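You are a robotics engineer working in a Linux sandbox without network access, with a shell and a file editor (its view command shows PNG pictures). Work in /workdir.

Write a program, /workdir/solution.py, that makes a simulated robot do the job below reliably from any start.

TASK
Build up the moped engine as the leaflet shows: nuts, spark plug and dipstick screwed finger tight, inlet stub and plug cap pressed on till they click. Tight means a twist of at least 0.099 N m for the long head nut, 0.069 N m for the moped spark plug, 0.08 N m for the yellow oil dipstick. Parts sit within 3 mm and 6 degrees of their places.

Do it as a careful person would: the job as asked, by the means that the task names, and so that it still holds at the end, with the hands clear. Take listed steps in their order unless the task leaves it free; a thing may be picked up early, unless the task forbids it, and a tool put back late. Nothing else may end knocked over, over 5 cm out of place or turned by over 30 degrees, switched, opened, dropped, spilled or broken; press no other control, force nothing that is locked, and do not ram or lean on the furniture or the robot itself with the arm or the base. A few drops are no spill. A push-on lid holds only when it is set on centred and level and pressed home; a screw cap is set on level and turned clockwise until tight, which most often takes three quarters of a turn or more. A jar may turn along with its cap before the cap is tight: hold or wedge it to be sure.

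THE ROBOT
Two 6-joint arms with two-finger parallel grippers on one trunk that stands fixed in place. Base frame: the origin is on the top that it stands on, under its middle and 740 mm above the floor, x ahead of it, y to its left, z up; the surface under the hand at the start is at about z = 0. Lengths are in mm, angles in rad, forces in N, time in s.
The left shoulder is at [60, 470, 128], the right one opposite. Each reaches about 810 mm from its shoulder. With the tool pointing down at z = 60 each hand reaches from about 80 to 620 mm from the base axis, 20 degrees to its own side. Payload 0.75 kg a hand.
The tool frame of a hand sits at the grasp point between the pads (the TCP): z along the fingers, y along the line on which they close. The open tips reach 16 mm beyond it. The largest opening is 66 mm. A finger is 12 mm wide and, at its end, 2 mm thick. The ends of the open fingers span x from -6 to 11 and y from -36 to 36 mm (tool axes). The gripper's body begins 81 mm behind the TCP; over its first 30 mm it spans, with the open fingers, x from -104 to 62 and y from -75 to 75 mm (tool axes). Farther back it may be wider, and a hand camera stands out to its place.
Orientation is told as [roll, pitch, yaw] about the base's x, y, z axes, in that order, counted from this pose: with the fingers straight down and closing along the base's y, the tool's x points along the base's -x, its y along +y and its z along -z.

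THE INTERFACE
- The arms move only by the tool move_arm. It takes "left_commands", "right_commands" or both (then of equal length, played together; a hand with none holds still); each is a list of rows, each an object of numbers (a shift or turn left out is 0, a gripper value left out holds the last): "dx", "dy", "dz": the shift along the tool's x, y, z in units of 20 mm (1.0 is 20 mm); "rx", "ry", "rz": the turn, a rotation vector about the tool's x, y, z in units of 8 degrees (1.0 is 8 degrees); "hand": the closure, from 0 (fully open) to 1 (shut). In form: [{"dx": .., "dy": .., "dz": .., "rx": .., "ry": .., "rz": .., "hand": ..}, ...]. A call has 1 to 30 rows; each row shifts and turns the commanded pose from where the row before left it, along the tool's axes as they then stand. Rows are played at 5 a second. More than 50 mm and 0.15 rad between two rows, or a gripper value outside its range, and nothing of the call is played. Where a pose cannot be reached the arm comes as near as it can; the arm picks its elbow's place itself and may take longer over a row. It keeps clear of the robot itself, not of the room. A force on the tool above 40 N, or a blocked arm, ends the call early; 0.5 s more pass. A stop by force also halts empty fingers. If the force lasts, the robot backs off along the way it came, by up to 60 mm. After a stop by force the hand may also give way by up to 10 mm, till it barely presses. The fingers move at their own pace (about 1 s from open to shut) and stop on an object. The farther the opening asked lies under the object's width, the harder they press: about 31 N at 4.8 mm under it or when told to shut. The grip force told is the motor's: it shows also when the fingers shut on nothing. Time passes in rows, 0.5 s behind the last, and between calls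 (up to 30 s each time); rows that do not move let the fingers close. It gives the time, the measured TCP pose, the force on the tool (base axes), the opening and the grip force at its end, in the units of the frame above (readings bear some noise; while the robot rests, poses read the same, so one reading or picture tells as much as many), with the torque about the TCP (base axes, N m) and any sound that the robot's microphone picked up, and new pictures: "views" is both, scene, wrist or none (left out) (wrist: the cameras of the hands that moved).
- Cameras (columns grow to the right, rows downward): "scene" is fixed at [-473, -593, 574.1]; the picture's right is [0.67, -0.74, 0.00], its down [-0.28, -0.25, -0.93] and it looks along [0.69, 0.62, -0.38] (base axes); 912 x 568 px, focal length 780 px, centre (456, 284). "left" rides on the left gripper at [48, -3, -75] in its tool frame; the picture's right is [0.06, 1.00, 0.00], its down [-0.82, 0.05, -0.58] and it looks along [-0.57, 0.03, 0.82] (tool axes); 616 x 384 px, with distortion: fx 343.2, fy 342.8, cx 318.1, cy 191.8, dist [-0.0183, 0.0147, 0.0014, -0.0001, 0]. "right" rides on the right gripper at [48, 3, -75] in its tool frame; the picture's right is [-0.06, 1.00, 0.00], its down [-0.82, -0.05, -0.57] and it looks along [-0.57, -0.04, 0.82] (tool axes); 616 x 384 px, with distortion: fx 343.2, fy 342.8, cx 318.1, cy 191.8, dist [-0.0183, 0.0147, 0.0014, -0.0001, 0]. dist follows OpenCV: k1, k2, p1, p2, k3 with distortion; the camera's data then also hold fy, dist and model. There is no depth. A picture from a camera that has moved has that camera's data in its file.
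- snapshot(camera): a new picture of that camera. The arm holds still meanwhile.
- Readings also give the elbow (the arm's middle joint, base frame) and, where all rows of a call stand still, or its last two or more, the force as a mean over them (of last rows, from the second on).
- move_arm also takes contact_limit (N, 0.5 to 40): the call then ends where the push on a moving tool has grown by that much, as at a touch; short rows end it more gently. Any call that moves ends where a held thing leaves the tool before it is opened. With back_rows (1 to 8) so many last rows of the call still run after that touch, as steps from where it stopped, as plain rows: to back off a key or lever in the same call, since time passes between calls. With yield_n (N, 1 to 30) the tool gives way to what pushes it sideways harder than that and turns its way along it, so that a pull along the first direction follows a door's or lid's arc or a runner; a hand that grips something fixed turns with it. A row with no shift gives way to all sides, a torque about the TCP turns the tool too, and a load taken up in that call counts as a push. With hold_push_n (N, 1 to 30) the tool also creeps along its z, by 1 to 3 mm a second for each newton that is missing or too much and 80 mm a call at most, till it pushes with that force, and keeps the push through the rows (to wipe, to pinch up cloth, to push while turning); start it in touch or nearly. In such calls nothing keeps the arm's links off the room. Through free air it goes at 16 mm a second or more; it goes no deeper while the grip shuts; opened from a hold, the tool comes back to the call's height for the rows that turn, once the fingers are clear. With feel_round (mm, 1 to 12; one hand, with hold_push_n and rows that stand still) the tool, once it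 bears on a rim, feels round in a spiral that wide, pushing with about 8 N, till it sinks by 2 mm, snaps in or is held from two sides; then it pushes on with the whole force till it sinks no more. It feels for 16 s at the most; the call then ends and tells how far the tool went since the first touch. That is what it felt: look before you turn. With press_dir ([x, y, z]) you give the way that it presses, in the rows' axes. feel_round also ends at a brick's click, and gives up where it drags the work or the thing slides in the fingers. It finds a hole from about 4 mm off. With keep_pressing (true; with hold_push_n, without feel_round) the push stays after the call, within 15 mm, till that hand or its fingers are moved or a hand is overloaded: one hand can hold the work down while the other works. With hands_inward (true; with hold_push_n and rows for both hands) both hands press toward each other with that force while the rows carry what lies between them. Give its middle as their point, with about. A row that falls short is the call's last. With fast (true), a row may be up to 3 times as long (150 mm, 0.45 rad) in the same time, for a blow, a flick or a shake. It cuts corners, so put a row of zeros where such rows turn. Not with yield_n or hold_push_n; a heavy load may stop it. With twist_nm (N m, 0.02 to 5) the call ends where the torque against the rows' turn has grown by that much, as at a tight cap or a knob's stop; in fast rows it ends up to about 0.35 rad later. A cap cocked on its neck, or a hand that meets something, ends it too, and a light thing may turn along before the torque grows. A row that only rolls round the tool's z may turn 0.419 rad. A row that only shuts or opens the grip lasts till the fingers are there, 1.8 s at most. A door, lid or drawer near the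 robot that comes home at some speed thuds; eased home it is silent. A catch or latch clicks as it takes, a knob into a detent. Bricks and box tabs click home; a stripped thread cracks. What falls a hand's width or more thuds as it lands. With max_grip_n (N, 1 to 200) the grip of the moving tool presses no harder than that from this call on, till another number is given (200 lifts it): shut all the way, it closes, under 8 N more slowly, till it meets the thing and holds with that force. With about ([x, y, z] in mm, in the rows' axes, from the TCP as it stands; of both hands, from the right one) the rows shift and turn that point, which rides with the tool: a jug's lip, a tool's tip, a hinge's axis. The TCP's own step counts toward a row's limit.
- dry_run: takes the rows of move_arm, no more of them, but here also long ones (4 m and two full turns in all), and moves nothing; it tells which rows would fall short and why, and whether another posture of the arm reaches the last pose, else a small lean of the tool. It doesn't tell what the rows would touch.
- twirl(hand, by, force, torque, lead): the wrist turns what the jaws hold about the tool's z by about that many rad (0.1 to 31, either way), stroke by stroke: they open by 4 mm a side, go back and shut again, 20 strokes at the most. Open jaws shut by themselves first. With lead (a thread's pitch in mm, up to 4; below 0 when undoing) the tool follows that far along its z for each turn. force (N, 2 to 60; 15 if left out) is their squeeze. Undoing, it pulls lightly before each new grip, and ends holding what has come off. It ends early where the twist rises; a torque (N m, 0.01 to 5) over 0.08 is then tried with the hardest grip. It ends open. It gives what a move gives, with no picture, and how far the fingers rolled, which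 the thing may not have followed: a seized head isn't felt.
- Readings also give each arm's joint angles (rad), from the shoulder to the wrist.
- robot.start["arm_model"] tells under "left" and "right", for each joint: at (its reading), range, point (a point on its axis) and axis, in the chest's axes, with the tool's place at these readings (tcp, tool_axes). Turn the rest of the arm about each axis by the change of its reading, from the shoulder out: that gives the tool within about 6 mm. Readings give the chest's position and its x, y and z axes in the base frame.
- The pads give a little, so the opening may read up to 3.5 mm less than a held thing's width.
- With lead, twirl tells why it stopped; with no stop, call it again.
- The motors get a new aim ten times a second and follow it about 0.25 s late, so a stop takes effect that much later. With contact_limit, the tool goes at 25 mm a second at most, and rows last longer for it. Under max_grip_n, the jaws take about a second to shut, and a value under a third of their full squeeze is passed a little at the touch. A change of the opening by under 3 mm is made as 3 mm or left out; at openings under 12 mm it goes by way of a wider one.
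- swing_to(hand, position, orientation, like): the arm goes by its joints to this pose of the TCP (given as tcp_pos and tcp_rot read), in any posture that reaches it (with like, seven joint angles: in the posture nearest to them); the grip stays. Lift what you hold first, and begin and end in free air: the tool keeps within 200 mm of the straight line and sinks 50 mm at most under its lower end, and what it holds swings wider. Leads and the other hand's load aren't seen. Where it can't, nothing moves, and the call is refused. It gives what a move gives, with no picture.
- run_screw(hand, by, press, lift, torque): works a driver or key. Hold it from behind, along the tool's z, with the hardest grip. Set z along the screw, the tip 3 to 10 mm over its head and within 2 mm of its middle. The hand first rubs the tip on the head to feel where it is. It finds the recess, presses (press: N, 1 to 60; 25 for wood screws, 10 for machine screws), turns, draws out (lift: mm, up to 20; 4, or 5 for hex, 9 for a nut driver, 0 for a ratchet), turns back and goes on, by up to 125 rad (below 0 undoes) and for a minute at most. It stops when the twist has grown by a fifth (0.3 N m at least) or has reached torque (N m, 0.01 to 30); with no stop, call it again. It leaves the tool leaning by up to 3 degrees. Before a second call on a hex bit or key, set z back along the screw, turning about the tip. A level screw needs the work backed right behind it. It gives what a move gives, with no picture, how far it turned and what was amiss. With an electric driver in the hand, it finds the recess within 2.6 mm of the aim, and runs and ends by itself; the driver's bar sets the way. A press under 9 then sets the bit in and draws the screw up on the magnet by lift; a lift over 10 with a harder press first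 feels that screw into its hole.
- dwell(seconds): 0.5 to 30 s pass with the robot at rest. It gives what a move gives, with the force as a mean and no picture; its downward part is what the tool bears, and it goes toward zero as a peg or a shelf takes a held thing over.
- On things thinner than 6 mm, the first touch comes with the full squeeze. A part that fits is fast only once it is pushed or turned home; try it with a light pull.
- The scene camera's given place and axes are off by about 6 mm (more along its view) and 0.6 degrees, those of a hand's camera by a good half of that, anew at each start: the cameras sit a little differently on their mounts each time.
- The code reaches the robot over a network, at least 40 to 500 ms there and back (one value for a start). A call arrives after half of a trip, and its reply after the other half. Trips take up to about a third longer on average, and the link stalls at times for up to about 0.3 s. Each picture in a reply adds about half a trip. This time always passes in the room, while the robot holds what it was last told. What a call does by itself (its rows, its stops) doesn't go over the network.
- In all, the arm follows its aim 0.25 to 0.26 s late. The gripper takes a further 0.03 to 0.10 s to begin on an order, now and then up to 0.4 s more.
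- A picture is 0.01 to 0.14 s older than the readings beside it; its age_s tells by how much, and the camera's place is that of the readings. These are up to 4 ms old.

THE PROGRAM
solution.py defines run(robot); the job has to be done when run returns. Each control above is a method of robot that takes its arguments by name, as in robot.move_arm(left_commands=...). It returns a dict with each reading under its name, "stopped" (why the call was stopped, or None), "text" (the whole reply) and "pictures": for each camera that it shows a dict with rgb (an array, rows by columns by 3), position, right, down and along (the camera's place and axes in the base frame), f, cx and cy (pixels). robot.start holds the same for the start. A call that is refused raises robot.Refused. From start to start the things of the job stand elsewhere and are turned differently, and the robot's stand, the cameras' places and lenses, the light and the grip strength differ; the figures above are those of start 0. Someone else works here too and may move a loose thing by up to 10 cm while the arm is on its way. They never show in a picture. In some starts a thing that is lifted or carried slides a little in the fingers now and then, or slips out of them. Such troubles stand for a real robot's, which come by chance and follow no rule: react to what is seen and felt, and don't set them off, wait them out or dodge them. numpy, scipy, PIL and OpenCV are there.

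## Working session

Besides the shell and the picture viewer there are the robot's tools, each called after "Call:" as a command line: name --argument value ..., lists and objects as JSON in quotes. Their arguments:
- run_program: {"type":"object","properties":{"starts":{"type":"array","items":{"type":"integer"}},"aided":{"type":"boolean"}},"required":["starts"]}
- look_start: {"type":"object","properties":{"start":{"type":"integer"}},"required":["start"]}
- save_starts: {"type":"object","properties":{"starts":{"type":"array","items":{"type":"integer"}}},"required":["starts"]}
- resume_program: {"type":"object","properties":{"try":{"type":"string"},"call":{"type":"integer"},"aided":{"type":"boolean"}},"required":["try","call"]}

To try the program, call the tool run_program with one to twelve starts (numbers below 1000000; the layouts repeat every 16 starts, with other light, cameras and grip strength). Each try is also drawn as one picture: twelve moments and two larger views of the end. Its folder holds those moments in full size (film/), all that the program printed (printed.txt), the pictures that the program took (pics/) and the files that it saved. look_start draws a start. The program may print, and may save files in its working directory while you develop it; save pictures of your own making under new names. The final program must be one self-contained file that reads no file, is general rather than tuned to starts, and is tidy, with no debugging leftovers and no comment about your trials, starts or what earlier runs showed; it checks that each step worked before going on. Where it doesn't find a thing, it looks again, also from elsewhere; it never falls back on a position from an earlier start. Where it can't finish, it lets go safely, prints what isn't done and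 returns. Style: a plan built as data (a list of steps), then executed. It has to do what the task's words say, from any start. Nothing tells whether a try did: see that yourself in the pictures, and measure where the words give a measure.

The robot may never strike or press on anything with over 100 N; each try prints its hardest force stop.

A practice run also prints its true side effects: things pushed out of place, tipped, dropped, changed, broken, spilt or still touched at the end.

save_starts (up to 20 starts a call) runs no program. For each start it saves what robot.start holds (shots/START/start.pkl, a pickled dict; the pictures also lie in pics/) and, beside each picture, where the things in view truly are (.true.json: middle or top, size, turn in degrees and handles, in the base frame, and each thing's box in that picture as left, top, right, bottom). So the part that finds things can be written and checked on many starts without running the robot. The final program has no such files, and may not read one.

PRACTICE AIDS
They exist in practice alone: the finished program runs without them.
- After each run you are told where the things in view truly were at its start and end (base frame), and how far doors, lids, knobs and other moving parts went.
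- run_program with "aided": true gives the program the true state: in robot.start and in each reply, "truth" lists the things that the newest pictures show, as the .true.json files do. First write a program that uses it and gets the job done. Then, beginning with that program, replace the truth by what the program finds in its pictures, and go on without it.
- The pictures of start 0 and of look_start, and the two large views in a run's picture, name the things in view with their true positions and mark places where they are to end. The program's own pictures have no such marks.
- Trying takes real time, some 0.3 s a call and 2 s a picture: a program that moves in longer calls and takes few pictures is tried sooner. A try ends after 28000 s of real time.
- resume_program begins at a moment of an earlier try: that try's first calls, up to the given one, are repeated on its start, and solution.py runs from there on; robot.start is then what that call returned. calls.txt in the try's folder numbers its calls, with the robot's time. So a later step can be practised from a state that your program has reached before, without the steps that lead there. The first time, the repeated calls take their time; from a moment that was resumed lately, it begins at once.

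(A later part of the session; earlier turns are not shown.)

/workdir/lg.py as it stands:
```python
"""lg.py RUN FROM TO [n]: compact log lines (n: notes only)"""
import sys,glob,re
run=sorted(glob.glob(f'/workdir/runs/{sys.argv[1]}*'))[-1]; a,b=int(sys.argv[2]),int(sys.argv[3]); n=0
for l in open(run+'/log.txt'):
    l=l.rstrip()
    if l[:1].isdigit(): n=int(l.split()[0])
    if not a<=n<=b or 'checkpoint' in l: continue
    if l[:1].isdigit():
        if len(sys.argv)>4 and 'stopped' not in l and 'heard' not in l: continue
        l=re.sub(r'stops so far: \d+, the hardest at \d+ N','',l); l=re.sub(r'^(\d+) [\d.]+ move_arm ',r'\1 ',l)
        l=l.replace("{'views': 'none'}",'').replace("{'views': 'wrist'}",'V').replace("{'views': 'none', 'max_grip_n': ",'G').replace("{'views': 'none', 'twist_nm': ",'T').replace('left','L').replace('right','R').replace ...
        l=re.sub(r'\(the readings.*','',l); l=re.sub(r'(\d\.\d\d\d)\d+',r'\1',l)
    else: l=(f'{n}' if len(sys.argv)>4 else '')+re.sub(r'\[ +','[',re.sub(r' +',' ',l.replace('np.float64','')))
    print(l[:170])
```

```bash
cd /workdir && cat src/50_parts.py src/65_grips.py src/70_choice.py
```

```text
# -------------------------------------------------- the engine and its parts
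# A part's frame has its origin at the middle of its underside and z up, as the part is mounted.
# The engine's frame lies on the table under the cylinder; its y points away from the gearbox.

STUDS = [(28.0, -28.0), (-28.0, 28.0), (-28.0, -28.0), (28.0, 28.0)]
STUD_TOP, POCKET, FILLER = 210.0, -83.0, -144.0


def sideways(points, axis, at):
    """Points of an upright solid, laid along axis x (0) or y (1) and moved to at."""
    return points[:, [[2, 0, 1], [1, 2, 0]][axis]] + at


def stud_holes(r, z):
    return [circle(r, z, x, y, 16) for x, y in STUDS]


class Kind:
    """A kind of thing.

    turns tells in how many turns about its z it looks the same (0: in any), and nearly in how many it almost
    does. rests are the ways that it may lie, as degrees of tilt and of spin, floors the heights that it may lie
    at, and swing how far it may be turned. patch picks the solids that have its colour.
    """

    def __init__(self, name, colour, shape, turns=1, nearly=1, rests=((0, 0),), floors=(0, 12), swing=180, patch=slice(None)):
        self.name, self.colour, self.shape, self.turns, self.nearly = name, colour, shape, turns, nearly
        self.rests, self.floors, self.swing, self.patches = rests, floors, swing * DEG, shape.solids[patch]
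        self.height = shape.corners[:, 2].max()
        self.small = shape.radius < 40


def leaflet(x, left, right, depth):
    return np.array([(x + back, y, z) for back, z in ((0, 0), (0, 3), (151, 265), (154, 265), (depth, 0)) for y in (left, right)])


ENGINE = Kind("engine", "red", Shape(
    [block(75, 122.5, 0, 5, y=-51), *(rod(3.2, 100, STUD_TOP, x, y, 16) for x, y in STUDS), rod(23.5, 100, 143.6),
     block(47, 47, 64, 100, corner=12), block(40, 62.3, 62, 90, y=-105.6, corner=12), rod(13.7, 90, 101, y=FILLER)],
    [oblong(15.2, 10.4, 90, y=POCKET), circle(8.5, 101, y=FILLER)],
    [block(44, 108, 5, 62, y=-61), sideways(rod(42, -63, 0), 0, (0, 0, 52)), sideways(rod(29, -53, 0), 0, (0, -112, 42)),
     sideways(rod(7, -69, 0), 0, (0, -112, 42))], spacing=2), floors=(0,), patch=slice(1), swing=20)
BOARD = Kind("parts board", "wood", Shape(
    [block(105, 109.6, 0, 12), block(23.8, 104.8, 12, 42, x=76), block(3.2, 75, 12, 20, x=-80, y=30)],
    [oblong(14.2, 10.3, 42, x=76, y=75), oblong(8.3, 8.3, 42, x=76, y=-70)], spacing=3), floors=(0,), patch=slice(1), swing=20)
LEAFLET = Kind("leaflet", "grey", Shape([leaflet(0, 210.4, -210.4, 3)], bulk=[leaflet(4, 209, -209, 200)], spacing=4))
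NEXT_JOB = Kind("job next door", "grey", Shape([], bulk=[
    leaflet(135, -660, -1100, 200), block(100, 90, 0, 12, 10, -598), block(92, 74, 12, 60, 6, -598),
    block(15, 15, 60, 74, 80, -536), block(80, 120, 0, 150, 10, -848)]))
RACK = Kind("gasket rack", "wood", Shape(
    [block(100, 44.7, 0, 12), block(95, 3.5, 12, 24, y=13), block(95, 3.5, 12, 24, y=-13)], spacing=3), 2, floors=(0,), patch=slice(1))
STAND = Kind("robot's stand", "grey", Shape([], bulk=[
    rod(53, 0, 62), rod(35, 62, 100), np.r_[circle(31, 100, x=-7), circle(31, 550, x=-157)],
    *(rod(r, low, high, *at[:2], n=16) for at in SHOULDER.values() for r, low, high in ((110, 0, 25), (65, 25, 170)))]))
REED = Kind("reed block", "yellow", Shape(
    [np.r_[oblong(13.5, 2, 0), oblong(13.5, 9.5, 16.5), oblong(13.5, 9.5, 28)], block(20.4, 17.5, 28, 30.5), rod(12.9, 30.5, 44.7)],
    [circle(10.3, 44.7)]), 2, 4, rests=[(0, 0), (64, 0), (108, 0), (76, 90), (118, 90), (180, 0)], patch=slice(1, 3))
STUB = Kind("inlet stub", "grey", Shape(
    [rod(17.6, 0, 31.7), rod(18, 3.3, 10), rod(18, 21.7, 28.5)], [circle(13.7, 31.7), circle(13.7, 0)[::-1]]),
    0, rests=[(0, 0), (20, 0), (90, 0)])
DIPSTICK = Kind("dipstick", "yellow", Shape(
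    [rod(2.8, 0.2, 20, n=16), rod(7.1, 20, 28), rod(13.7, 28, 32), block(11.7, 5.7, 32, 47.5, corner=2.5)]),
    2, rests=[(97, 90), (117, 0), (69, 0), (69, 90), (180, 0)])
GASKET = Shape([rod(30.5, 0.3, 2, n=48), *(rod(8.6, 0.3, 2, x, y, 20) for x, y in STUDS)],
               [circle(24, 2, n=48), *stud_holes(4.1, 2)])
BASE_GASKET = Kind("green base gasket", "green", GASKET, 4, floors=(0, 24))
HEAD_GASKET = Kind("copper head gasket", "copper", GASKET, 4, floors=(0, 24))
FINS, PORT = block(46, 46, 0, 70, corner=12), sideways(circle(11, 66), 1, (0, 0, 28))
PIPE = [sideways(piece, 1, (0, 0, 28)) for piece in (rod(13, 46, 60), rod(16, 60, 66))]
EXHAUST = Shape(PIPE, [PORT], [FINS])
BARREL = Kind("barrel", "grey", Shape(
    [FINS, *PIPE], [circle(33.2, 70), circle(23.6, 70), *stud_holes(4.1, 70), PORT], spacing=1.5), 1, 4, floors=(0,))
HEAD = Kind("cylinder head", "grey", Shape(
    [block(46, 46, 0, 11.6, corner=12), *(rod(8.7, 11.6, 22, x, y, 20) for x, y in STUDS), rod(12.4, 11.6, 15),
     *(fin for s in (1, -1) for fin in (block(37.5, 1.1, 11.6, 33, y=44 * s), block(44.5, 1.1, 11.6, 35.5, y=14.3 * s),
                                        block(13.6, 1.1, 11.6, 35.5, x=30.9 * s)))],
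    [circle(7.4, 15), *stud_holes(4.2, 22)], spacing=1.5), 2, 4, floors=(0,))
WASHER = Kind("washer", "yellow", Shape([rod(8.4, 0, 3)], [circle(3.85, 3, n=16)], spacing=0.7), 0, floors=(0, 12, 20))
NUT = Kind("head nut", "grey", Shape(
    [rod(7.5, 0.2, 26.8, n=6)], [circle(3.5, 26.8, n=16), circle(3.5, 0.2, n=16)[::-1]], spacing=0.7),
    6, rests=[(90, 0), (65, 0), (0, 0)])
PLUG = Kind("spark plug", "grey", Shape(
    [rod(7, 0, 10.5), rod(9.5, 10.5, 19), rod(11.9, 19, 26.5, n=6), np.r_[rod(5.75, 26.5, 56.6, n=20), circle(4.6, 57.8, n=20)],
     np.r_[rod(2.9, 57.8, 64.9, n=16), circle(2, 65.8, n=16)]]), 6, rests=[(0, 0), (100, 0)], floors=(0, 12, 31.5))
CAP = Kind("plug cap", "red", Shape([np.r_[rod(9.5, 0, 39), circle(8, 41)], rod(5.8, 41, 51.7)]), 0, rests=[(90, 0), (0, 0)], patch=slice(1))


# ------------------------------------------------------------------- grips

class Waist:
    """A level z of a part at which the fingers can close on a certain width.

    headings are those, in degrees, along which they can close (None: any), or with lengthwise they close along
    the part's axis. out is how far the place lies off that axis, and off where it is to lie along the tool's x.
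    """

    def __init__(self, z, width, headings=None, out=0.0, off=PAD, lengthwise=False):
        self.z, self.width, self.out, self.off = z, width, out, off
        self.round, self.lengthwise = headings is None, lengthwise
        self.angles = np.radians(range(0, 180, 15) if self.round else headings)


class Holds:
    """How a kind of part is held: with the fingertips down to the waist top to mount it, at a low waist to
    hand it over, and at a spare one to get it out of a corner.

    stands tells that it can be left upright on the table. squeeze and weight are in N.
    """

    def __init__(self, top, low=(), spare=(), stands=True, squeeze=200, weight=0.0):
        self.top, self.low, self.waists = top, low, [*low, *spare]
        self.stands, self.squeeze, self.weight = stands, squeeze, weight


HOLDS = {
    REED: Holds(Waist(33, 25.8), [Waist(18, 27, [0]), Waist(22, 19, [90])], [Waist(38, 25.8)]),
    STUB: Holds(Waist(17, 36), [Waist(6, 36)], [Waist(25, 36), Waist(16, 31.7, lengthwise=True)], squeeze=8),
    DIPSTICK: Holds(Waist(34, 11.4, [90], off=0), [Waist(18, 14.2)],
                    [Waist(30, 27.4), Waist(41, 11.4, [90]), Waist(41, 23.4, [0]), Waist(12, 5.6)], stands=False),
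    BASE_GASKET: Holds(Waist(-3, 61, [0, 90]), squeeze=6),
    HEAD_GASKET: Holds(Waist(-3, 61, [0, 90]), squeeze=6),
    BARREL: Holds(Waist(52, 22.4, [0, 90, 180, 270], out=34.8), weight=2.0),
    HEAD: Holds(Waist(18, 30.8, [90]), weight=1.0),
    WASHER: Holds(Waist(-3, 16.8)),
    NUT: Holds(Waist(15, 14, [30, 90, 150], off=0), [Waist(4, 14.5)], [Waist(13.5, 14.5), Waist(13.5, 26.6, lengthwise=True)]),
    PLUG: Holds(Waist(40, 11.6, off=0), [Waist(22, 22)], [Waist(42, 11.6)]),
    CAP: Holds(Waist(24, 19), [Waist(9, 19)],
               [Waist(22, 19), Waist(33, 19), Waist(46, 11.6), Waist(25.8, 51.7, lengthwise=True)]),
}


class Grip:
    """A hold at a waist of a part, with the fingertips depth beyond the point at; T is the tool in the part's frame."""

    def __init__(self, waist, at, approach, closing, depth):
        self.waist, self.width, self.at, self.depth = waist, waist.width, at, depth
        across = np.cross(closing, approach)
        self.T = pose(at - waist.off * across - (TIP - depth) * approach, np.c_[across, closing, approach])

    def shallower(self):
        """This grip, and the same with the fingertips ever less deep."""
        yield self
        for depth in (7, 5.5, 4, 3):
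            if depth < self.depth and self.depth > 4:
                yield Grip(self.waist, self.at, self.T[:3, 2], self.T[:3, 1], depth)


@lru_cache(maxsize=None)
def top_grips(kind):
    waist = HOLDS[kind].top
    return [Grip(waist, Z * (waist.z + 4) + waist.out * heading(a), -Z, side * heading(a), 4)
            for a in waist.angles for side in (1, -1)]


def other_grips(kind, T):
    """The grips at other waists that come down on a part at pose T."""
    up = T[2, :3]
    for waist in HOLDS[kind].waists:
        for closing in [Z] if waist.lengthwise else map(heading, waist.angles + np.arctan2(-up[0], up[1]) * waist.round):
            if abs(up @ closing) < 0.52:
                down = -unit(up - (up @ closing) * closing)
                for lean in np.radians(range(-48, 49, 12)):
                    approach = exp(closing * lean) @ down
                    yield from (Grip(waist, Z * waist.z, approach, side * closing, 9) for side in (1, -1))


def ends_of(kind, T):
    """The pose of a part, and for one whose ends are alike also that with its ends changed over."""
    return [T, T @ shift(z=27) @ turn(X, np.pi)] if kind is NUT else [T]


def spun_like(kind, T, like):
    """T turned about its own z to lie as like does, where that makes next to no difference to the part."""
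    return frame(T[:3, 3], T[:3, 2], like[:3, 0]) if kind.turns in (0, 6) else T


def at_rest(kind, T):
    """T set level, and down on what it lies on, where it is off by no more than an error of measurement."""
    if angle_between(T[:3, 2], Z) < (12 if kind is WASHER else 5) * DEG:
        T = frame(apply(T, kind.shape.middle), Z, T[:3, 0]) @ pose(-kind.shape.middle)
    lowest = apply(T, kind.shape.corners)[:, 2].min()
    floor = min(kind.floors, key=lambda z: abs(z - lowest))
    return shift(z=floor - lowest if abs(floor - lowest) < 2 or lowest < 0 else 0) @ T


def comfort(arm, T):
    """How well the arm reaches T: at most 0, and minus infinity if it does not."""
    q = arm.joints(T)
    if q is None:
        return -np.inf
    cramped = np.maximum(0.45 - np.minimum(q - JOINT_LOW, JOINT_HIGH - q), 0)
    return -8 * (cramped ** 2).sum() - 0.05 * q[5] ** 2 - 0.3 * q[3] ** 2


def widest_room(space, T, width):
    """The room that fingers about to close on this width have on both their sides, and the opening for it."""
    return max((min(margin, space.clearance(T, hand_clouds(opening))), opening)
               for margin in (6, 4, 2.5) for opening in [min(round(width + 2 * margin), round(WIDEST))])


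# ------------------------------------------------------ choosing how to move

HOVER = 8.0
STANDOFF = 32.0


def best_seat(arm, step, engine, held, opening, space, needed=0.0):
    """The turn of the step's seat at which this hold suits the arm best, with a score, or None."""
    options = []
    for k in range(step.turns):
        seat = engine.T @ step.seat @ turn(Z, 2 * np.pi * k / step.turns)
        low, high = (seat @ shift(z=height) @ inv(held) for height in (step.drop, step.entry + HOVER + 4))
        score = comfort(arm, low) + comfort(arm, high)
        if score > -np.inf:
            room = space.clearance(shift(z=2) @ low, hand_clouds(round(opening)))
            if room > needed:
                options.append((score + min(room, 8) / 3, seat))
    return max(options, key=lambda option: option[0], default=None)


def mounting_grips(arm, step, engine, space):
    """The grips with which the arm can mount the step's part."""
    def fits(grip):
        return best_seat(arm, step, engine, inv(grip.T), min(grip.width + 8, WIDEST), space, 1) is not None

    grips = top_grips(step.kind)
    return grips * fits(grips[0]) if step.turns > 4 else list(filter(fits, grips))


def meeting(giver, taker, kind, held, width, grips, space, tries=400):
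    """Where in the air the taker can take over the part: its pose, the end taken and one of the grips; or None."""
    giving = inv(held)
    hand = Space([(hand_shape(round(width)), giving), (hand_shape(round(width + 10)), giving @ shift(z=-10))], table=False)
    grips = [(min(hand.clearance(end @ grip.T @ shift(z=-back), hand_clouds(round(grip.width + 12))) for back in (0, 25)), end, grip)
             for end in ends_of(kind, np.eye(4)) for grip in grips
             if grip.T[:3, 2] @ end[:3, :3].T @ giving[:3, 2] < 0.5]
    grips = sorted((option for option in grips if option[0] > 1), key=lambda option: -option[0])[:8]
    random, options = np.random.default_rng(0), []
    for k in range(tries * bool(grips)):
        room, end, grip = grips[k % len(grips)]
        taking = end @ grip.T
        between = frame(taking[:3, 3], giving[:3, 2] - taking[:3, 2], giving[:3, 2] + taking[:3, 2] + giving[:3, 0] / 50)
        place = frame(random.uniform((150, -120, 170), (300, 120, 360)), Y * SIDE[taker.hand], -Z)
        T = nudge(place, random.normal(0, (0, 0, 0, 0.3, 0.45, 0.5))) @ inv(between)
        score = comfort(giver, T @ giving) + comfort(taker, T @ taking)
        if score > -np.inf:
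            options.append((score + comfort(taker, T @ taking @ shift(z=-45)) + min(room, 4) / 4 - T[2, 3] / 500, T, end, grip))
    for score, T, end, grip in sorted(options, key=lambda option: -option[0])[:20]:
        tools = (T @ giving, T @ giving @ shift(z=-50), T @ end @ grip.T, T @ end @ grip.T @ shift(z=-45))
        if score > -5 and all(space.clearance(tool, hand_clouds(30)) > 20 for tool in tools):
            return T, end, grip
    return None


def parking(arm, picked, space):
    """A pose on the table, in reach of both arms, at which the arm can leave its load much as it was picked."""
    axis = picked[:3, 2]
    tilt = angle_between(axis, Z)
    lying = pose(R=picked[:3, :3]) if abs(axis[2]) > 0.9999 else \
        turn(np.cross(Z, axis), np.round(tilt / (np.pi / 2)) * np.pi / 2 - tilt) @ pose(R=picked[:3, :3])
    shape = arm.load.kind.shape
    lowest = min(apply(lying, shape.corners)[:, 2].min(), apply(lying @ inv(arm.held), Z * (TIP + 1.5))[2])
    lying = pose(-apply(lying, shape.middle) * (1, 1, 0) - Z * lowest) @ lying
    spots = [(min(space.free_round(x, y), 70) / 12 + sum(comfort(a, tool_at((x, y, 40))) for a in arm.team.values())
              - norm((x - 160, y + 30 * SIDE[arm.hand])) / 100, x, y) for x in range(80, 330, 12) for y in range(-120, 121, 12)]
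    for _, x, y in sorted(spots, reverse=True)[:30]:
        options = []
        for yaw in np.radians(range(0, 360, 30)):
            T = shift(x, y) @ turn(Z, yaw) @ lying
            tool = T @ inv(arm.held)
            score = comfort(arm, tool) + comfort(arm, shift(z=STANDOFF) @ tool)
            if score > -np.inf and space.clearance(shift(z=8) @ tool, hand_clouds(round(arm.width + 12))) > 4:
                options.append((score, T))
        if options:
            return max(options, key=lambda option: option[0])[1]
    raise Trouble("there is no room to put a part down")


def best_pick(part, final, space, bare):
    """The score, arm, grip, opening and pose of the part with which it gets to its seat most surely.

    final gives each arm's mounting grips; space holds all but the part, and bare only what is mounted.
    Best is a grip that can mount the part; next come a part that is left upright or handed over to be taken
    again, and last one that is laid aside as it is.
    """
    kind, holds, options, best = part.kind, HOLDS[part.kind], [], (-np.inf,)
    own = Space([(kind.shape, np.eye(4))], table=False)
    for T in ends_of(kind, part.T):
        for grip in [*top_grips(kind), *other_grips(kind, T)]:
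            tool = T @ grip.T
            for arm in final if tool[2, 2] < -0.6 else ():
                ease = comfort(arm, tool) - 4 * (1 + tool[2, 2]) - 6 * tool[2, 1] ** 2
                ease -= sum(1 + 2 * (norm(gap(tool, missed)[3:]) < 10 * DEG) for who, missed in part.misses if who is arm)
                if grip.waist is holds.top:
                    ease -= 0 if grip in final[arm] else 3 if holds.stands else 20
                else:
                    ease -= 4 if final[arm.other] and grip.waist in holds.low else 10
                if ease > -np.inf:
                    options.append((ease, arm, T, grip))
    for ease, arm, T, deepest in sorted(options, key=lambda option: -option[0]):
        if ease < best[0]:
            break
        top = deepest.waist is holds.top
        grip = next((grip for grip in deepest.shallower()
                     if space.clearance(T @ grip.T @ shift(z=-4.5 * top), hand_clouds(round(grip.width + 4))) > 0.3
                     and (top or own.clearance(grip.T, hand_clouds(round(grip.width + 2))) > -0.3)), None)
        if grip:
            room, opening = widest_room(space, T @ grip.T @ shift(z=-4 - 4 * top), grip.width)
            before = T @ grip.T @ shift(z=-STANDOFF)
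            score = ease + comfort(arm, before) - max(4 - room, 0) ** 2 / 3 - max(5.5 - grip.depth, 0) / 2 * (not top)
            if grip.waist.z < 0 and space.clearance(T @ grip.T, hand_clouds(round(grip.width))) < 2:
                score -= 2
            if not top and min(own.clearance(grip.T @ shift(x), hand_clouds(round(grip.width + 2))) for x in (-2, 2)) < -0.3:
                score -= 1.5
            if score > best[0] and space.clearance(before, hand_clouds(opening)) > 1:
                if final[arm.other] and grip.waist in holds.low and \
                        not meeting(arm, arm.other, kind, inv(grip.T), grip.width, final[arm.other], bare, 100):
                    score -= 6
                if score > best[0]:
                    best = score, arm, grip, opening, T
    return best if len(best) > 1 else None
```

```bash
cd /workdir && cat src/60_room.py src/75_bench.py
```

```text
# ---------------------------------------------------------- room to move in

# The fingers' rail with its housing, the camera, a bracket across from it, and the wrist.
HAND_SHAPE = [np.r_[block(17, 75, -101, -75), block(34, 32, -135, -92, x=-4)], block(20, 12, -95, -73, x=41.5),
              np.r_[oblong(9, 23, -92, x=-93), oblong(36, 23, -104, x=-68), oblong(26, 23, -141, x=-58)], block(32, 32, -200, -135)]
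AMPLE = 25.0


@lru_cache(maxsize=48)
def hand_clouds(opening):
    """Points all over the pieces of the hand, blades first, and the extra room that each piece is given."""
    solids = fingers(opening)
    return [(skin(solid, 2.5), 0) for solid in solids[::2]] + [(skin(solid, 5), 1.5) for solid in solids[1::2] + HAND_SHAPE]


@lru_cache(maxsize=48)
def hand_shape(opening):
    return Shape([], bulk=fingers(opening) + HAND_SHAPE)


LINK = Shape([], bulk=[rod(40, -30, 330, n=8)])


def arm_shapes(arm):
    """The arm's links and hand as they stand, each with its pose."""
    _, _, (_, shoulder, elbow, _, wrist, _) = chain(arm.hand, arm.q)
    links = [(LINK, frame(a, b - a, np.cross(Z, wrist - shoulder))) for a, b in ((shoulder, elbow), (elbow, wrist))]
    return links + [(hand_shape(round(arm.width)), arm.tool)]


class Space:
    """The table, and shapes (each with its pose) that a hand has to keep clear of."""

    def __init__(self, shapes, table=True):
        solids = [apply(T, solid) for shape, T in shapes for solid in shape.solids]
        self.faces = [faces @ inv(T) for shape, T in shapes for faces in shape.faces]
        self.low, self.high = np.array([s.min(0) for s in solids]), np.array([s.max(0) for s in solids])
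        self.floor = 0 if table else -np.inf

    def clearance(self, T, clouds):
        """How near the clouds come to anything with the tool at T; below zero they cut into it."""
        room = AMPLE
        for cloud, extra in clouds:
            points = T[:3, :3] @ cloud.T + T[:3, 3:]
            low, high = points.min(1), points.max(1)
            room = min(room, low[2] - self.floor - extra)
            apart = np.maximum(self.low - high, low - self.high).max(1)
            for k in np.flatnonzero(apart < max(room + extra, 0)):
                outside = (self.faces[k][:, :3] @ points + self.faces[k][:, 3:]).max(0)
                room = min(room, max(outside.min(), apart[k]) - extra)
        return room

    def free_round(self, x, y):
        """How far the table is free round this spot."""
        apart = np.maximum(np.maximum(self.low[:, :2] - (x, y), (x, y) - self.high[:, :2]), 0)
        return norm(apart[self.low[:, 2] < 100], axis=1).min()


def carried(arm, opening=None):
    """The clouds of the arm's hand and of what it holds."""
    if arm.load:
        return hand_clouds(round(arm.width)) + [(apply(arm.held, arm.load.kind.shape.cloud), 0)]
    return hand_clouds(round(arm.opening if opening is None else opening))


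def route(arm, goal, space, clouds):
    """Stops that take the tool to the goal, clear of everything."""
    start = arm.tool
    ends = [(T, space.clearance(T, clouds)) for T in (start, goal)]
    slack = 0.05 + np.maximum(np.maximum(JOINT_LOW - arm.q, arm.q - JOINT_HIGH).max(), 0)

    def clear(A, B):
        if arm.length(A, B) == np.inf:
            return False
        count = int(arm.length(A, B) / 12) + 2
        for T in arm.between(A, B, np.arange(1, count + 1) / count):
            needed = min(14, *(room - 1.5 + 0.12 * norm(T[:3, 3] - end[:3, 3]) for end, room in ends))
            if arm.joints(T, slack) is None or space.clearance(T, clouds) < needed:
                return False
        return True

    def raised(T, z):
        """T lifted toward that height, and drawn in and leant outward where the arm needs it."""
        outward = unit((T[:3, 3] - SHOULDER[arm.hand]) * (1, 1, 0))
        for give in (0, 0.1, 0.2, 0.35, 0.5):
            U = nudge(T, np.r_[Z * max(z - T[2, 3], 0) - outward * give * 60, np.cross(outward, Z) * give])
            if arm.joints(U) is not None:
                return U
        return T

    def ways():
        backed = [[T @ shift(z=-50)] if arm.joints(T @ shift(z=-50)) is not None else [] for T in (start, goal)]
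        plain = [[], backed[0], backed[1], backed[0] + backed[1]]
        for z in (max(start[2, 3], goal[2, 3]), 130, 200, 270, 330):
            up, down = raised(start, z), raised(goal, z)
            plain += [[up], [down], [up, down], backed[0] + [down], [up] + backed[1], [up, arm.home, down]]
        yield from sorted(plain, key=lambda way: sum(arm.length(A, B) + 50 for A, B in zip([start] + way, way + [goal])))
        random = np.random.default_rng(0)
        for _ in range(150):
            via = nudge(arm.between(start, goal, [random.random()])[0], random.normal((0, 0, 90, 0, 0, 0), (80,) * 3 + (0.25,) * 3))
            if arm.joints(via) is not None:
                yield from ([via], [raised(start, via[2, 3]), via], [raised(start, via[2, 3]), via, raised(goal, via[2, 3])])

    options = ([T for before, T in zip([start] + way, way) if norm(gap(before, T)) > 1e-6 and norm(gap(T, goal)) > 1e-6] + [goal]
               for way in ways())
    for stops in islice((stops for stops in options if all(map(clear, [start] + stops, stops))), 8):
        if arm.can_pass(stops):
            return stops
    raise Trouble(f"the {arm.hand} hand finds no clear way")


# --------------------------------------------------------------- the bench

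# Where each hand looks from at first: x, y, z, and yaw and pitch in degrees.
SURVEY = {
    "left": [(250, 480, 260, 0, 20), (330, 350, 280, -40, -15), (380, 300, 270, -70, 15), (250, 300, 270, 0, 20),
             (140, 320, 250, -50, 15), (130, 200, 260, 0, 25), (140, 130, 250, -65, 20), (250, 130, 280, 0, 20),
             (350, 150, 275, -35, 8), (250, 100, 290, 20, -20), (300, 200, 280, 50, -5), (350, 250, 275, -80, 0)],
    "right": [(250, -330, 250, 0, 20), (420, -300, 230, 0, 20), (330, -250, 260, 50, -15), (380, -180, 255, 60, 10),
              (350, -140, 260, 25, 10), (250, -120, 270, 0, 20), (140, -130, 250, 65, 20), (130, -170, 260, 0, 25),
              (140, -320, 250, 50, 15), (250, -100, 290, 10, -20), (300, -200, 260, 90, 0), (330, -200, 260, -50, -5)]}
LOOSE = [BARREL, HEAD, BASE_GASKET, HEAD_GASKET, CAP, DIPSTICK, REED, STUB, PLUG, WASHER, NUT]
CREDIBLE = 0.3
LEDGES = (5, 42, 90, 100, 186, 210)


def outlooks(arm, thing, pitches=(-15, 10)):
    """Poses of the tool from which its camera looks at a thing from near by."""
    sight = unit((-0.3, 0, 1))
    return [tool_at(thing.middle, yaw * DEG, pitch * DEG) @ pose(-arm.mount[:3, 3] - sight * (distance + 0.8 * thing.kind.shape.radius))
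            for yaw, pitch, distance in product(range(0, 360, 30), pitches, (140, 200, 280))]


class Bench:
    """The two arms, and what is known of the things before them."""

    def __init__(self, robot):
        self.arms = {}
        for hand in SIDE:
            self.arms[hand] = Arm(robot, hand, self.arms)
        self.things, self.engine = [], None

    def add(self, kind, T):
        self.things.append(Thing(kind, T))
        return self.things[-1]

    def others(self, *without):
        return [thing for thing in self.things if thing not in without and not thing.lost]

    def screens(self, arm, *without):
        """What can hide a thing from the arm's camera."""
        return screens_of(self.others(*without)) + arm_shapes(arm.other)

    def space(self, arm, *without):
        """What the arm has to keep clear of."""
        return Space(self.screens(arm, arm.load, *without))

    def travel(self, arm, goal, look=False):
        arm.go(*route(arm, goal, self.space(arm), carried(arm)), look=look)

    def retire(self, arm):
        if norm(gap(arm.tool, arm.home)[:3]) > 30:
            self.travel(arm, arm.home)

    def survey(self, rise=0.0):
        """Looks over the whole bench, calibrates the arms by that, and finds the things."""
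        views, self.things = [], [Thing(STAND, np.eye(4))]
        for arm in self.arms.values():
            arm.anchor(arm.home)
        for hand, arm in self.arms.items():
            for x, y, z, yaw, pitch in SURVEY[hand]:
                arm.go(tool_at((x, y, z + rise), yaw * DEG, pitch * DEG), look=True)
                views.append(arm.view)
            arm.go(arm.home)
        calibrate(self.arms, views)
        for arm in self.arms.values():
            balance_colours(arm, views)
        engines = [sighting.T for sighting in find(ENGINE, views, self.things) if sighting.merit > 0.6 * CREDIBLE]
        if not engines:
            raise Trouble("the engine is not to be found")
        self.engine = self.add(ENGINE, engines[0])
        self.engine.mounted = True
        self.add(NEXT_JOB, self.engine.T)
        self.add(LEAFLET, find_leaflet(self.engine, views))
        for kind in [BOARD, RACK] + LOOSE:
            count = max(1, sum(step.kind is kind for step in PLAN))
            found = [s.T for s in find(kind, views, self.others(), places=2 * count + 3) if s.merit > 0.8 * CREDIBLE]
            for k in range(count):
                self.add(kind, found[k] if k < len(found) else self.engine.T).lost = k >= len(found)
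        level = levelling([thing for thing in self.others() if thing.kind in (ENGINE, BOARD, RACK, BARREL, HEAD)])
        for arm in self.arms.values():
            arm.base = level @ arm.base
        for thing in self.things[1:]:
            thing.T = level @ thing.T

    def look_from(self, arm, poses, shape, T, without, count=2, probes=None):
        """Takes pictures of a shape at T from those of the tool's poses that show it best and from different sides."""
        probes = apply(T, shape.points[::len(shape.points) // 40 + 1] if probes is None else probes)
        target, screens, space = probes.mean(0), self.screens(arm, arm.load, without), self.space(arm)
        options, views = [], []
        for tool in poses:
            ease = comfort(arm, tool)
            if ease > -2:
                view = arm.preview(tool)
                shown = view.shows(probes, screens).mean()
                if shown > 0.15 and space.clearance(tool, carried(arm)) > 8:
                    options.append((np.log(shown ** 1.5 / norm(view.eye - target)) + ease / 4, view.eye - target, tool))
        while options and len(views) < count:
            def worth(option):
                apart = min([angle_between(option[1], view.eye - target) for view in views] + [0.6])
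                return option[0] + np.log(apart + 0.05) - arm.length(arm.tool, option[2]) / 2500

            tool = options.pop(np.argmax([worth(option) for option in options]))[2]
            try:
                stops = route(arm, tool, space, carried(arm))
            except Trouble:
                continue
            arm.go(*stops, look=True)
            views.append(arm.view)
        return views

    def inspect(self, arm, thing, count=2):
        """Pictures of a thing from near by."""
        self.retire(arm.other)
        return self.look_from(arm, outlooks(arm, thing), thing.kind.shape, thing.T, thing, count)

    def orient(self, arm, barrel):
        """Looks round the barrel until it is plain on which side its exhaust is."""
        sides, views = [barrel.T @ turn(Z, quarters * np.pi / 2) for quarters in (0, 1, -1, 2)], []
        for side in sides:
            barrel.T = side
            views += self.look_from(arm, outlooks(arm, barrel, (-35, -20)), EXHAUST, side, None, 1)
            fits = [fit(EXHAUST, T, views, (1, 1, 1, 0.01, 0.01, 0.02), 3.0, self.screens(arm, barrel))[1:] for T in sides]
            (quality, pixels), barrel.T = max(zip(fits, sides), key=lambda option: (option[0][0] - 0.3) * option[0][1])
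            if quality > 0.4 and pixels > 150:
                return

    def sight(self, part, views, radius=None, floors=()):
        """Tells whether the views show a loose part within that radius of where it was, and notes where."""
        kind, screens, (x, y, _) = part.kind, screens_of(self.others(part)), part.middle
        if not views:
            return False
        area = WORK_AREA if radius is None else ((x - radius, x + radius), (y - radius, y + radius))
        found = find(kind, views, self.others(part), area, 3 if radius else 6, floors)
        found.append(weightiest(kind, [slide(kind.shape, part.T, views, 4, screens)[1]], views, screens))
        found = [sighting for sighting in found if sighting.merit > CREDIBLE]
        if found:
            T = at_rest(kind, max(found, key=lambda sighting: sighting.weight).T)
            part.T = T @ turn(Z, np.pi / 2 * round(yaw_of(inv(T) @ part.T) * 2 / np.pi) * (kind is BARREL))
        return bool(found)

    def nearest_arm(self, point):
        return min(self.arms.values(), key=lambda arm: norm(point - SHOULDER[arm.hand]))

    def locate(self, arm, part):
        """Makes sure of where a loose part lies; if it is gone, looks ever farther round."""
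        margin = part.kind.shape.radius + 25
        if not part.lost and self.sight(part, self.inspect(arm, part), margin):
            return
        part.lost, last, views = True, part.T, []
        spot = part.middle * (1, 1, 0)
        posts = [(self.arms[hand], tool_at((x, y, z), yaw * DEG, pitch * DEG)) for hand in SURVEY for x, y, z, yaw, pitch in SURVEY[hand]]
        posts.sort(key=lambda post: norm(post[1][:3, 3] * (1, 1, 0) - spot))
        for some, radius in ((posts[:6], margin + 110), (posts[6:14], 300), (posts[14:], None)):
            for arm, tool in sorted(some, key=lambda post: post[0].hand):
                self.retire(arm.other)
                views += self.glance(arm, tool)
            part.T = last
            if self.sight(part, views, radius, LEDGES):
                ledge = [apply(part.T, part.kind.shape.corners)[:, 2].min()]
                if self.sight(part, self.inspect(self.nearest_arm(part.middle), part, count=3), margin, ledge):
                    part.lost = False
                    return
        part.T = last
        raise Trouble(f"the {part.kind.name} is not to be found")

    def glance(self, arm, tool):
        """A picture from that pose, or from above it, if the hand can get there."""
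        for tool in (tool, shift(z=40) @ tool):
            if arm.joints(tool) is not None and self.space(arm).clearance(tool, carried(arm)) > 15:
                self.travel(arm, tool, look=True)
                return [arm.view]
        return []
```

```bash
cd /workdir && python3 lg.py 035_start9 26 140 | cut -c1-190 | grep -v "look_for" | head -120
```

```text
26 R 15 V [248.8 -99.2 289.1] [-0.7 -2.4 -2.0] [-0.01 0.03 0.04] 65.9 0.0
27 R 21 V [298.1 -200.6 261.5] [1.5 3.0 2.0] [-0.03 -0.04 -0.04] 65.9 0.1
28 R 30  [330.0 -200.8 259.9] [-2.7 -2.3 -1.8] [-0.05 0.0 0.02] 65.9 0.0
29 R 4 V [331.0 -200.7 260.1] [-1.6 -2.7 -1.7] [0.03 -0.04 0.04] 65.9 0.0
30 R 10  [268.7 -398.9 291.4] [1.1 1.5 1.2] [-0.01 -0.08 -0.02] 65.9 0.0
 # pick plug cap [187. 42. 9.] ((-10.0), 'right', 'z', 33, 'd', 7, 'open', 31, 'tilt', 0) 1.6s
 # pick plug cap [187. 42. 9.] ((-10.0), 'right', 'z', 33, 'd', 7, 'open', 31, 'tilt', 0) 1.1s
 # pick plug cap [187. 42. 9.] ((-10.0), 'right', 'z', 33, 'd', 7, 'open', 31, 'tilt', 0) 1.3s
 # pick plug cap [187. 42. 9.] ((-10.0), 'right', 'z', 33, 'd', 7, 'open', 31, 'tilt', 0) 1.2s
 # pick plug cap [187. 42. 9.] ((-10.0), 'right', 'z', 33, 'd', 7, 'open', 31, 'tilt', 0) 1.0s
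 # pick plug cap [187. 42. 9.] ((-10.0), 'right', 'z', 33, 'd', 7, 'open', 31, 'tilt', 0) 1.0s
 # pick spark plug [373. -142. 64.] ((-3.0), 'right', 'z', 40, 'd', 4, 'open', 24, 'tilt', 0) 0.6s
 # pick spark plug [373. -142. 64.] ((-3.0), 'right', 'z', 40, 'd', 4, 'open', 24, 'tilt', 0) 0.6s
 # pick spark plug [373. -142. 64.] ((-3.0), 'right', 'z', 40, 'd', 4, 'open', 24, 'tilt', 0) 0.4s
 # pick spark plug [373. -142. 64.] ((-3.0), 'right', 'z', 40, 'd', 4, 'open', 24, 'tilt', 0) 0.4s
 # pick spark plug [373. -142. 64.] ((-3.0), 'right', 'z', 40, 'd', 4, 'open', 24, 'tilt', 0) 0.4s
 # pick spark plug [373. -142. 64.] ((-3.0), 'right', 'z', 40, 'd', 4, 'open', 24, 'tilt', 0) 0.4s
 # pick head nut [335. 5. 7.] ((-6.3), 'right', 'z', 4, 'd', 3, 'open', 22, 'tilt', 15) 2.5s
 # pick head nut [335. 5. 7.] ((-6.3), 'right', 'z', 4, 'd', 3, 'open', 22, 'tilt', 15) 2.9s
 # pick head nut [335. 5. 7.] ((-6.3), 'right', 'z', 4, 'd', 3, 'open', 22, 'tilt', 15) 1.7s
 # pick head nut [335. 5. 7.] ((-6.3), 'right', 'z', 4, 'd', 3, 'open', 22, 'tilt', 15) 2.0s
 # pick head nut [335. 5. 7.] ((-6.3), 'right', 'z', 4, 'd', 3, 'open', 22, 'tilt', 15) 1.7s
 # pick head nut [335. 5. 7.] ((-6.3), 'right', 'z', 4, 'd', 3, 'open', 22, 'tilt', 15) 2.6s
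 # pick head nut [373. -18. 13.] ((-7.4), 'right', 'z', 4, 'd', 5.5, 'open', 20, 'tilt', 12) 2.7s
 # pick head nut [373. -18. 13.] ((-7.4), 'right', 'z', 4, 'd', 5.5, 'open', 20, 'tilt', 12) 3.2s
 # pick head nut [373. -18. 13.] ((-7.4), 'right', 'z', 4, 'd', 5.5, 'open', 20, 'tilt', 12) 5.5s
 # pick head nut [373. -18. 13.] ((-7.4), 'right', 'z', 4, 'd', 5.5, 'open', 20, 'tilt', 12) 4.6s
 # pick head nut [373. -18. 13.] ((-7.4), 'right', 'z', 4, 'd', 5.5, 'open', 20, 'tilt', 12) 4.2s
 # pick head nut [373. -18. 13.] ((-7.4), 'right', 'z', 4, 'd', 5.5, 'open', 20, 'tilt', 12) 5.7s
 # pick head nut [321. -44. 19.] ((-4.1), 'right', 'z', 4, 'd', 5.5, 'open', 22, 'tilt', 0) 1.0s
 # pick head nut [321. -44. 19.] ((-4.6), 'right', 'z', 4, 'd', 5.5, 'open', 22, 'tilt', 0) 1.1s
 # pick head nut [321. -44. 19.] ((-4.1), 'right', 'z', 4, 'd', 5.5, 'open', 22, 'tilt', 0) 0.7s
 # pick head nut [321. -44. 19.] ((-4.6), 'right', 'z', 4, 'd', 5.5, 'open', 22, 'tilt', 0) 1.2s
 # pick head nut [321. -44. 19.] ((-4.1), 'right', 'z', 4, 'd', 5.5, 'open', 22, 'tilt', 0) 0.5s
 # pick head nut [321. -44. 19.] ((-4.6), 'right', 'z', 4, 'd', 5.5, 'open', 22, 'tilt', 0) 1.2s
 # pick head nut [93. -137. 6.] ((-4.0), 'right', 'z', 4, 'd', 5.5, 'open', 26, 'tilt', 0) 0.4s
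 # pick head nut [93. -137. 6.] ((-4.0), 'right', 'z', 4, 'd', 5.5, 'open', 26, 'tilt', 0) 0.7s
 # pick head nut [93. -137. 6.] ((-4.0), 'right', 'z', 4, 'd', 5.5, 'open', 26, 'tilt', 0) 0.7s
 # pick head nut [93. -137. 6.] ((-4.0), 'right', 'z', 4, 'd', 5.5, 'open', 26, 'tilt', 0) 0.7s
 # pick head nut [93. -137. 6.] ((-4.0), 'right', 'z', 4, 'd', 5.5, 'open', 26, 'tilt', 0) 0.7s
 # pick head nut [93. -137. 6.] ((-4.0), 'right', 'z', 4, 'd', 5.5, 'open', 26, 'tilt', 0) 0.6s
 # pick washer [217. -174. 21.] ((-3.0), 'right', 'z', -3, 'd', 4, 'open', 29, 'tilt', 2) 0.2s
 # pick washer [217. -174. 21.] ((-3.0), 'right', 'z', -3, 'd', 4, 'open', 29, 'tilt', 2) 0.1s
 # pick washer [217. -174. 21.] ((-3.0), 'right', 'z', -3, 'd', 4, 'open', 29, 'tilt', 2) 0.0s
 # pick washer [217. -174. 21.] ((-3.0), 'right', 'z', -3, 'd', 4, 'open', 29, 'tilt', 2) 0.1s
 # pick washer [217. -174. 21.] ((-3.0), 'right', 'z', -3, 'd', 4, 'open', 29, 'tilt', 2) 0.0s
 # pick washer [217. -174. 21.] ((-3.0), 'right', 'z', -3, 'd', 4, 'open', 29, 'tilt', 2) 0.1s
 # pick washer [217. -134. 21.] ((-3.0), 'right', 'z', -3, 'd', 4, 'open', 29, 'tilt', 1) 0.1s
 # pick washer [217. -134. 21.] ((-3.0), 'right', 'z', -3, 'd', 4, 'open', 29, 'tilt', 1) 0.1s
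 # pick washer [217. -134. 21.] ((-3.0), 'right', 'z', -3, 'd', 4, 'open', 29, 'tilt', 1) 0.1s
 # pick washer [217. -134. 21.] ((-3.0), 'right', 'z', -3, 'd', 4, 'open', 29, 'tilt', 1) 0.1s
 # pick washer [217. -134. 21.] ((-3.0), 'right', 'z', -3, 'd', 4, 'open', 29, 'tilt', 1) 0.1s
 # pick washer [217. -134. 21.] ((-3.0), 'right', 'z', -3, 'd', 4, 'open', 29, 'tilt', 1) 0.1s
 # pick washer [217. -54. 21.] ((-1.0), 'left', 'z', -3, 'd', 4, 'open', 29, 'tilt', 6) 0.2s
 # pick washer [217. -54. 21.] ((-1.0), 'left', 'z', -3, 'd', 4, 'open', 29, 'tilt', 6) 0.3s
 # pick washer [217. -54. 21.] ((-1.0), 'left', 'z', -3, 'd', 4, 'open', 29, 'tilt', 6) 0.2s
 # pick washer [217. -54. 21.] ((-1.0), 'left', 'z', -3, 'd', 4, 'open', 29, 'tilt', 6) 0.3s
 # pick washer [217. -54. 21.] ((-1.0), 'left', 'z', -3, 'd', 4, 'open', 29, 'tilt', 6) 0.2s
 # pick washer [217. -54. 21.] ((-1.0), 'left', 'z', -3, 'd', 4, 'open', 29, 'tilt', 6) 0.2s
 # pick washer [217. -94. 21.] ((-3.0), 'right', 'z', -3, 'd', 4, 'open', 29, 'tilt', 4) 0.1s
 # pick washer [217. -94. 21.] ((-3.0), 'right', 'z', -3, 'd', 4, 'open', 29, 'tilt', 4) 0.1s
 # pick washer [217. -94. 21.] ((-3.0), 'right', 'z', -3, 'd', 4, 'open', 29, 'tilt', 4) 0.1s
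 # pick washer [217. -94. 21.] ((-3.0), 'right', 'z', -3, 'd', 4, 'open', 29, 'tilt', 4) 0.1s
 # pick washer [217. -94. 21.] ((-3.0), 'right', 'z', -3, 'd', 4, 'open', 29, 'tilt', 4) 0.0s
 # pick washer [217. -94. 21.] ((-3.0), 'right', 'z', -3, 'd', 4, 'open', 29, 'tilt', 4) 0.1s
 # pick dipstick [456. -194. 14.] ((-4.1), 'right', 'z', 18, 'd', 9, 'open', 26, 'tilt', 12) 0.7s
 # pick dipstick [456. -194. 14.] ((-4.1), 'right', 'z', 18, 'd', 9, 'open', 26, 'tilt', 12) 0.8s
 # pick dipstick [456. -194. 14.] ((-4.1), 'right', 'z', 18, 'd', 9, 'open', 26, 'tilt', 12) 0.6s
 # pick dipstick [456. -194. 14.] ((-4.1), 'right', 'z', 18, 'd', 9, 'open', 26, 'tilt', 12) 0.6s
 # pick dipstick [456. -194. 14.] ((-4.1), 'right', 'z', 18, 'd', 9, 'open', 26, 'tilt', 12) 0.8s
 # pick dipstick [456. -194. 14.] ((-4.1), 'right', 'z', 18, 'd', 9, 'open', 26, 'tilt', 12) 1.2s
 # pick inlet stub [159. -64. 15.] ((-0.0), 'left', 'z', 17, 'd', 4, 'open', 48, 'tilt', 1) 0.8s
 # pick inlet stub [159. -64. 15.] ((-0.0), 'left', 'z', 17, 'd', 4, 'open', 48, 'tilt', 1) 0.4s
 # pick inlet stub [159. -64. 15.] ((-0.0), 'left', 'z', 17, 'd', 4, 'open', 48, 'tilt', 1) 0.7s
 # pick inlet stub [159. -64. 15.] ((-0.0), 'left', 'z', 17, 'd', 4, 'open', 48, 'tilt', 1) 0.4s
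 # pick inlet stub [159. -64. 15.] ((-0.0), 'left', 'z', 17, 'd', 4, 'open', 48, 'tilt', 1) 0.4s
 # pick inlet stub [159. -64. 15.] ((-0.0), 'left', 'z', 17, 'd', 4, 'open', 48, 'tilt', 1) 0.4s
 # pick reed block [182. 91. 18.] ((-11.6), 'left', 'z', 38, 'd', 7, 'open', 38, 'tilt', 0) 0.9s
32 L 23 V [195.4 71.8 92.5] [0.6 -0.1 1.9] [0.01 0.0 -0.01] 65.9 0.1
34 L 22 V [167.6 76.6 90.4] [1.1 -3.3 -1.0] [-0.02 0.03 -0.04] 65.9 0.2
 # sight reed block 2 53.086162073163365 True [182. 91. 18.] -> [182.3 90.8 19.9] axis [-0.13 -0.94 0.31]
 # pick reed block [182. 91. 20.] ((-11.6), 'left', 'z', 38, 'd', 7, 'open', 38, 'tilt', 0) 0.5s
35 L 2 G200} [167.7 76.3 90.5] [0.2 -3.3 -0.6] [0.03 0.05 -0.02] 38.0 0.2
37 L 30  [181.1 67.2 64.7] [0.2 -0.2 1.5] [0.05 0.0 0.04] 38.0 0.1
38 L 3 V [181.1 67.4 64.5] [-0.1 -0.3 1.0] [0.0 -0.01 0.04] 38.0 0.0
39 L 3  [182.1 68.8 47.5] [0.5 -0.8 1.4] [0.06 0.0 0.04] 38.0 0.1
40 L 2  [182.9 67.7 46.7] [-1.4 0.9 0.8] [0.02 0.02 0.02] 38.0 0.1
41 L 3  [183.1 67.7 30.8] [1.0 -0.5 1.8] [0.02 0.05 0.01] 38.0 0.1
42 L 2 G200} [183.1 67.7 30.6] [-0.1 0.9 4.0] [-0.04 -0.1 0.04] 34.9 24.6
43 L 2 G200} [182.7 67.2 30.6] [0.8 -1.4 0.7] [0.04 -0.03 0.04] 37.8 0.1
44 L 4  [182.0 68.6 60.3] [0.0 -0.2 -2.9] [-0.02 -0.03 0.02] 37.8 0.0
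 # bring TROUBLE the fingers missed the reed block
 # Trouble: the fingers missed the reed block.
 # pick reed block [183. 91. 20.] ((-11.6), 'right', 'z', 38, 'd', 5.5, 'open', 38, 'tilt', 12) 0.4s
46 L 27  [275.9 398.6 288.7] [-0.9 0.8 -0.7] [-0.1 -0.03 0.01] 37.8 0.1
48 R 22 V [183.0 76.0 99.3] [-1.3 -4.2 0.4] [0.04 -0.01 0.0] 65.9 0.1
50 R 16 V [167.3 87.7 96.8] [-0.2 -3.4 0.1] [-0.05 0.04 0.03] 65.9 0.2
 # sight reed block 2 53.086162073163365 True [183. 91. 20.] -> [181.5 91.2 20.2] axis [-0.15 -0.93 0.33]
 # pick reed block [181. 91. 20.] ((-11.7), 'right', 'z', 38, 'd', 5.5, 'open', 38, 'tilt', 12) 0.2s
51 R 2 G200} [167.1 87.9 96.6] [-0.2 -2.9 0.5] [-0.04 0.04 0.05] 38.0 0.0
53 R 24 V [179.6 74.7 69.5] [-0.2 0.7 1.3] [-0.04 0.04 -0.03] 38.0 0.0
54 R 3  [180.6 77.8 53.5] [-0.3 0.0 0.5] [-0.05 -0.02 -0.04] 38.0 0.0
55 R 2  [181.7 77.3 52.6] [-0.6 -1.5 0.8] [0.06 0.0 -0.02] 38.0 0.0
56 R 2  [182.0 78.2 50.8] [0.4 2.3 0.8] [-0.02 0.01 0.02] 38.0 0.1
57 R 3  [182.2 83.5 43.3] [-1.4 -4.7 0.7] [-0.02 0.0 -0.01] 38.0 0.0
58 R 2 G200} [182.6 84.1 43.5] [-1.0 -4.6 0.5] [0.01 0.01 0.01] 26.2 24.7
59 R 7 V [179.8 76.2 72.6] [1.7 3.4 -2.3] [-0.04 0.05 0.03] 26.2 25.5
 # held moved [-0.4 -0.1 -0.3] [-0.7 -0.2 0.6] off plan [2.5 -0.1 1.6] [-0.7 0.2 0.6] q0.37
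61 R 20 V [139.2 45.2 54.0] [1.2 0.7 1.2] [-0.06 0.01 0.0] 26.0 25.0
 # held moved [0. 0. 0.1] [0.2 0.5 -0.1] off plan [2.6 -0. 1.7] [-0.5 0.7 0.5] q0.33
63 L 26 V [140.4 166.2 171.2] [-0.1 2.6 0.2] [0.03 0.03 0.06] 37.8 0.1
65 L 15 V [155.8 229.3 74.7] [-0.7 -0.3 2.3] [0.01 0.08 0.0] 37.8 0.1
 # held moved [-3.7 -0.1 4.1] [-1.3 -2.9 1.7] off plan [-1.1 -0.1 5.8] [-1.9 -2.2 2.2] q0.46
67 L 23  [277.8 399.4 289.8] [-1.7 1.0 -2.8] [-0.04 0.0 -0.06] 37.8 0.0
 # witness [282, 279] sees [-3. -0.4 3. ] [-0.3 -2.1 1. ] off plan [-0.4 -0.4 4.7] [-0.8 -1.4 1.5] q0.51 ADOPTED
68 R 5  [139.9 41.5 44.1] [1.7 3.4 1.1] [-0.08 0.12 0.01] 26.0 24.8
69 R 2 G200} [140.4 40.0 43.3] [1.0 0.9 -2.1] [0.04 -0.02 -0.01] 36.1 0.1
70 R 4  [151.8 30.8 71.8] [-0.2 0.8 -2.4] [0.0 0.01 0.0] 36.1 0.0
 # pick reed block [114. 48. 21.] ((-7.0), 'right', 'z', 22, 'd', 3, 'open', 31, 'tilt', 12) 0.4s
72 R 9 V [132.8 51.9 105.9] [-1.2 -4.3 -0.1] [0.04 -0.01 0.0] 36.1 0.1
```

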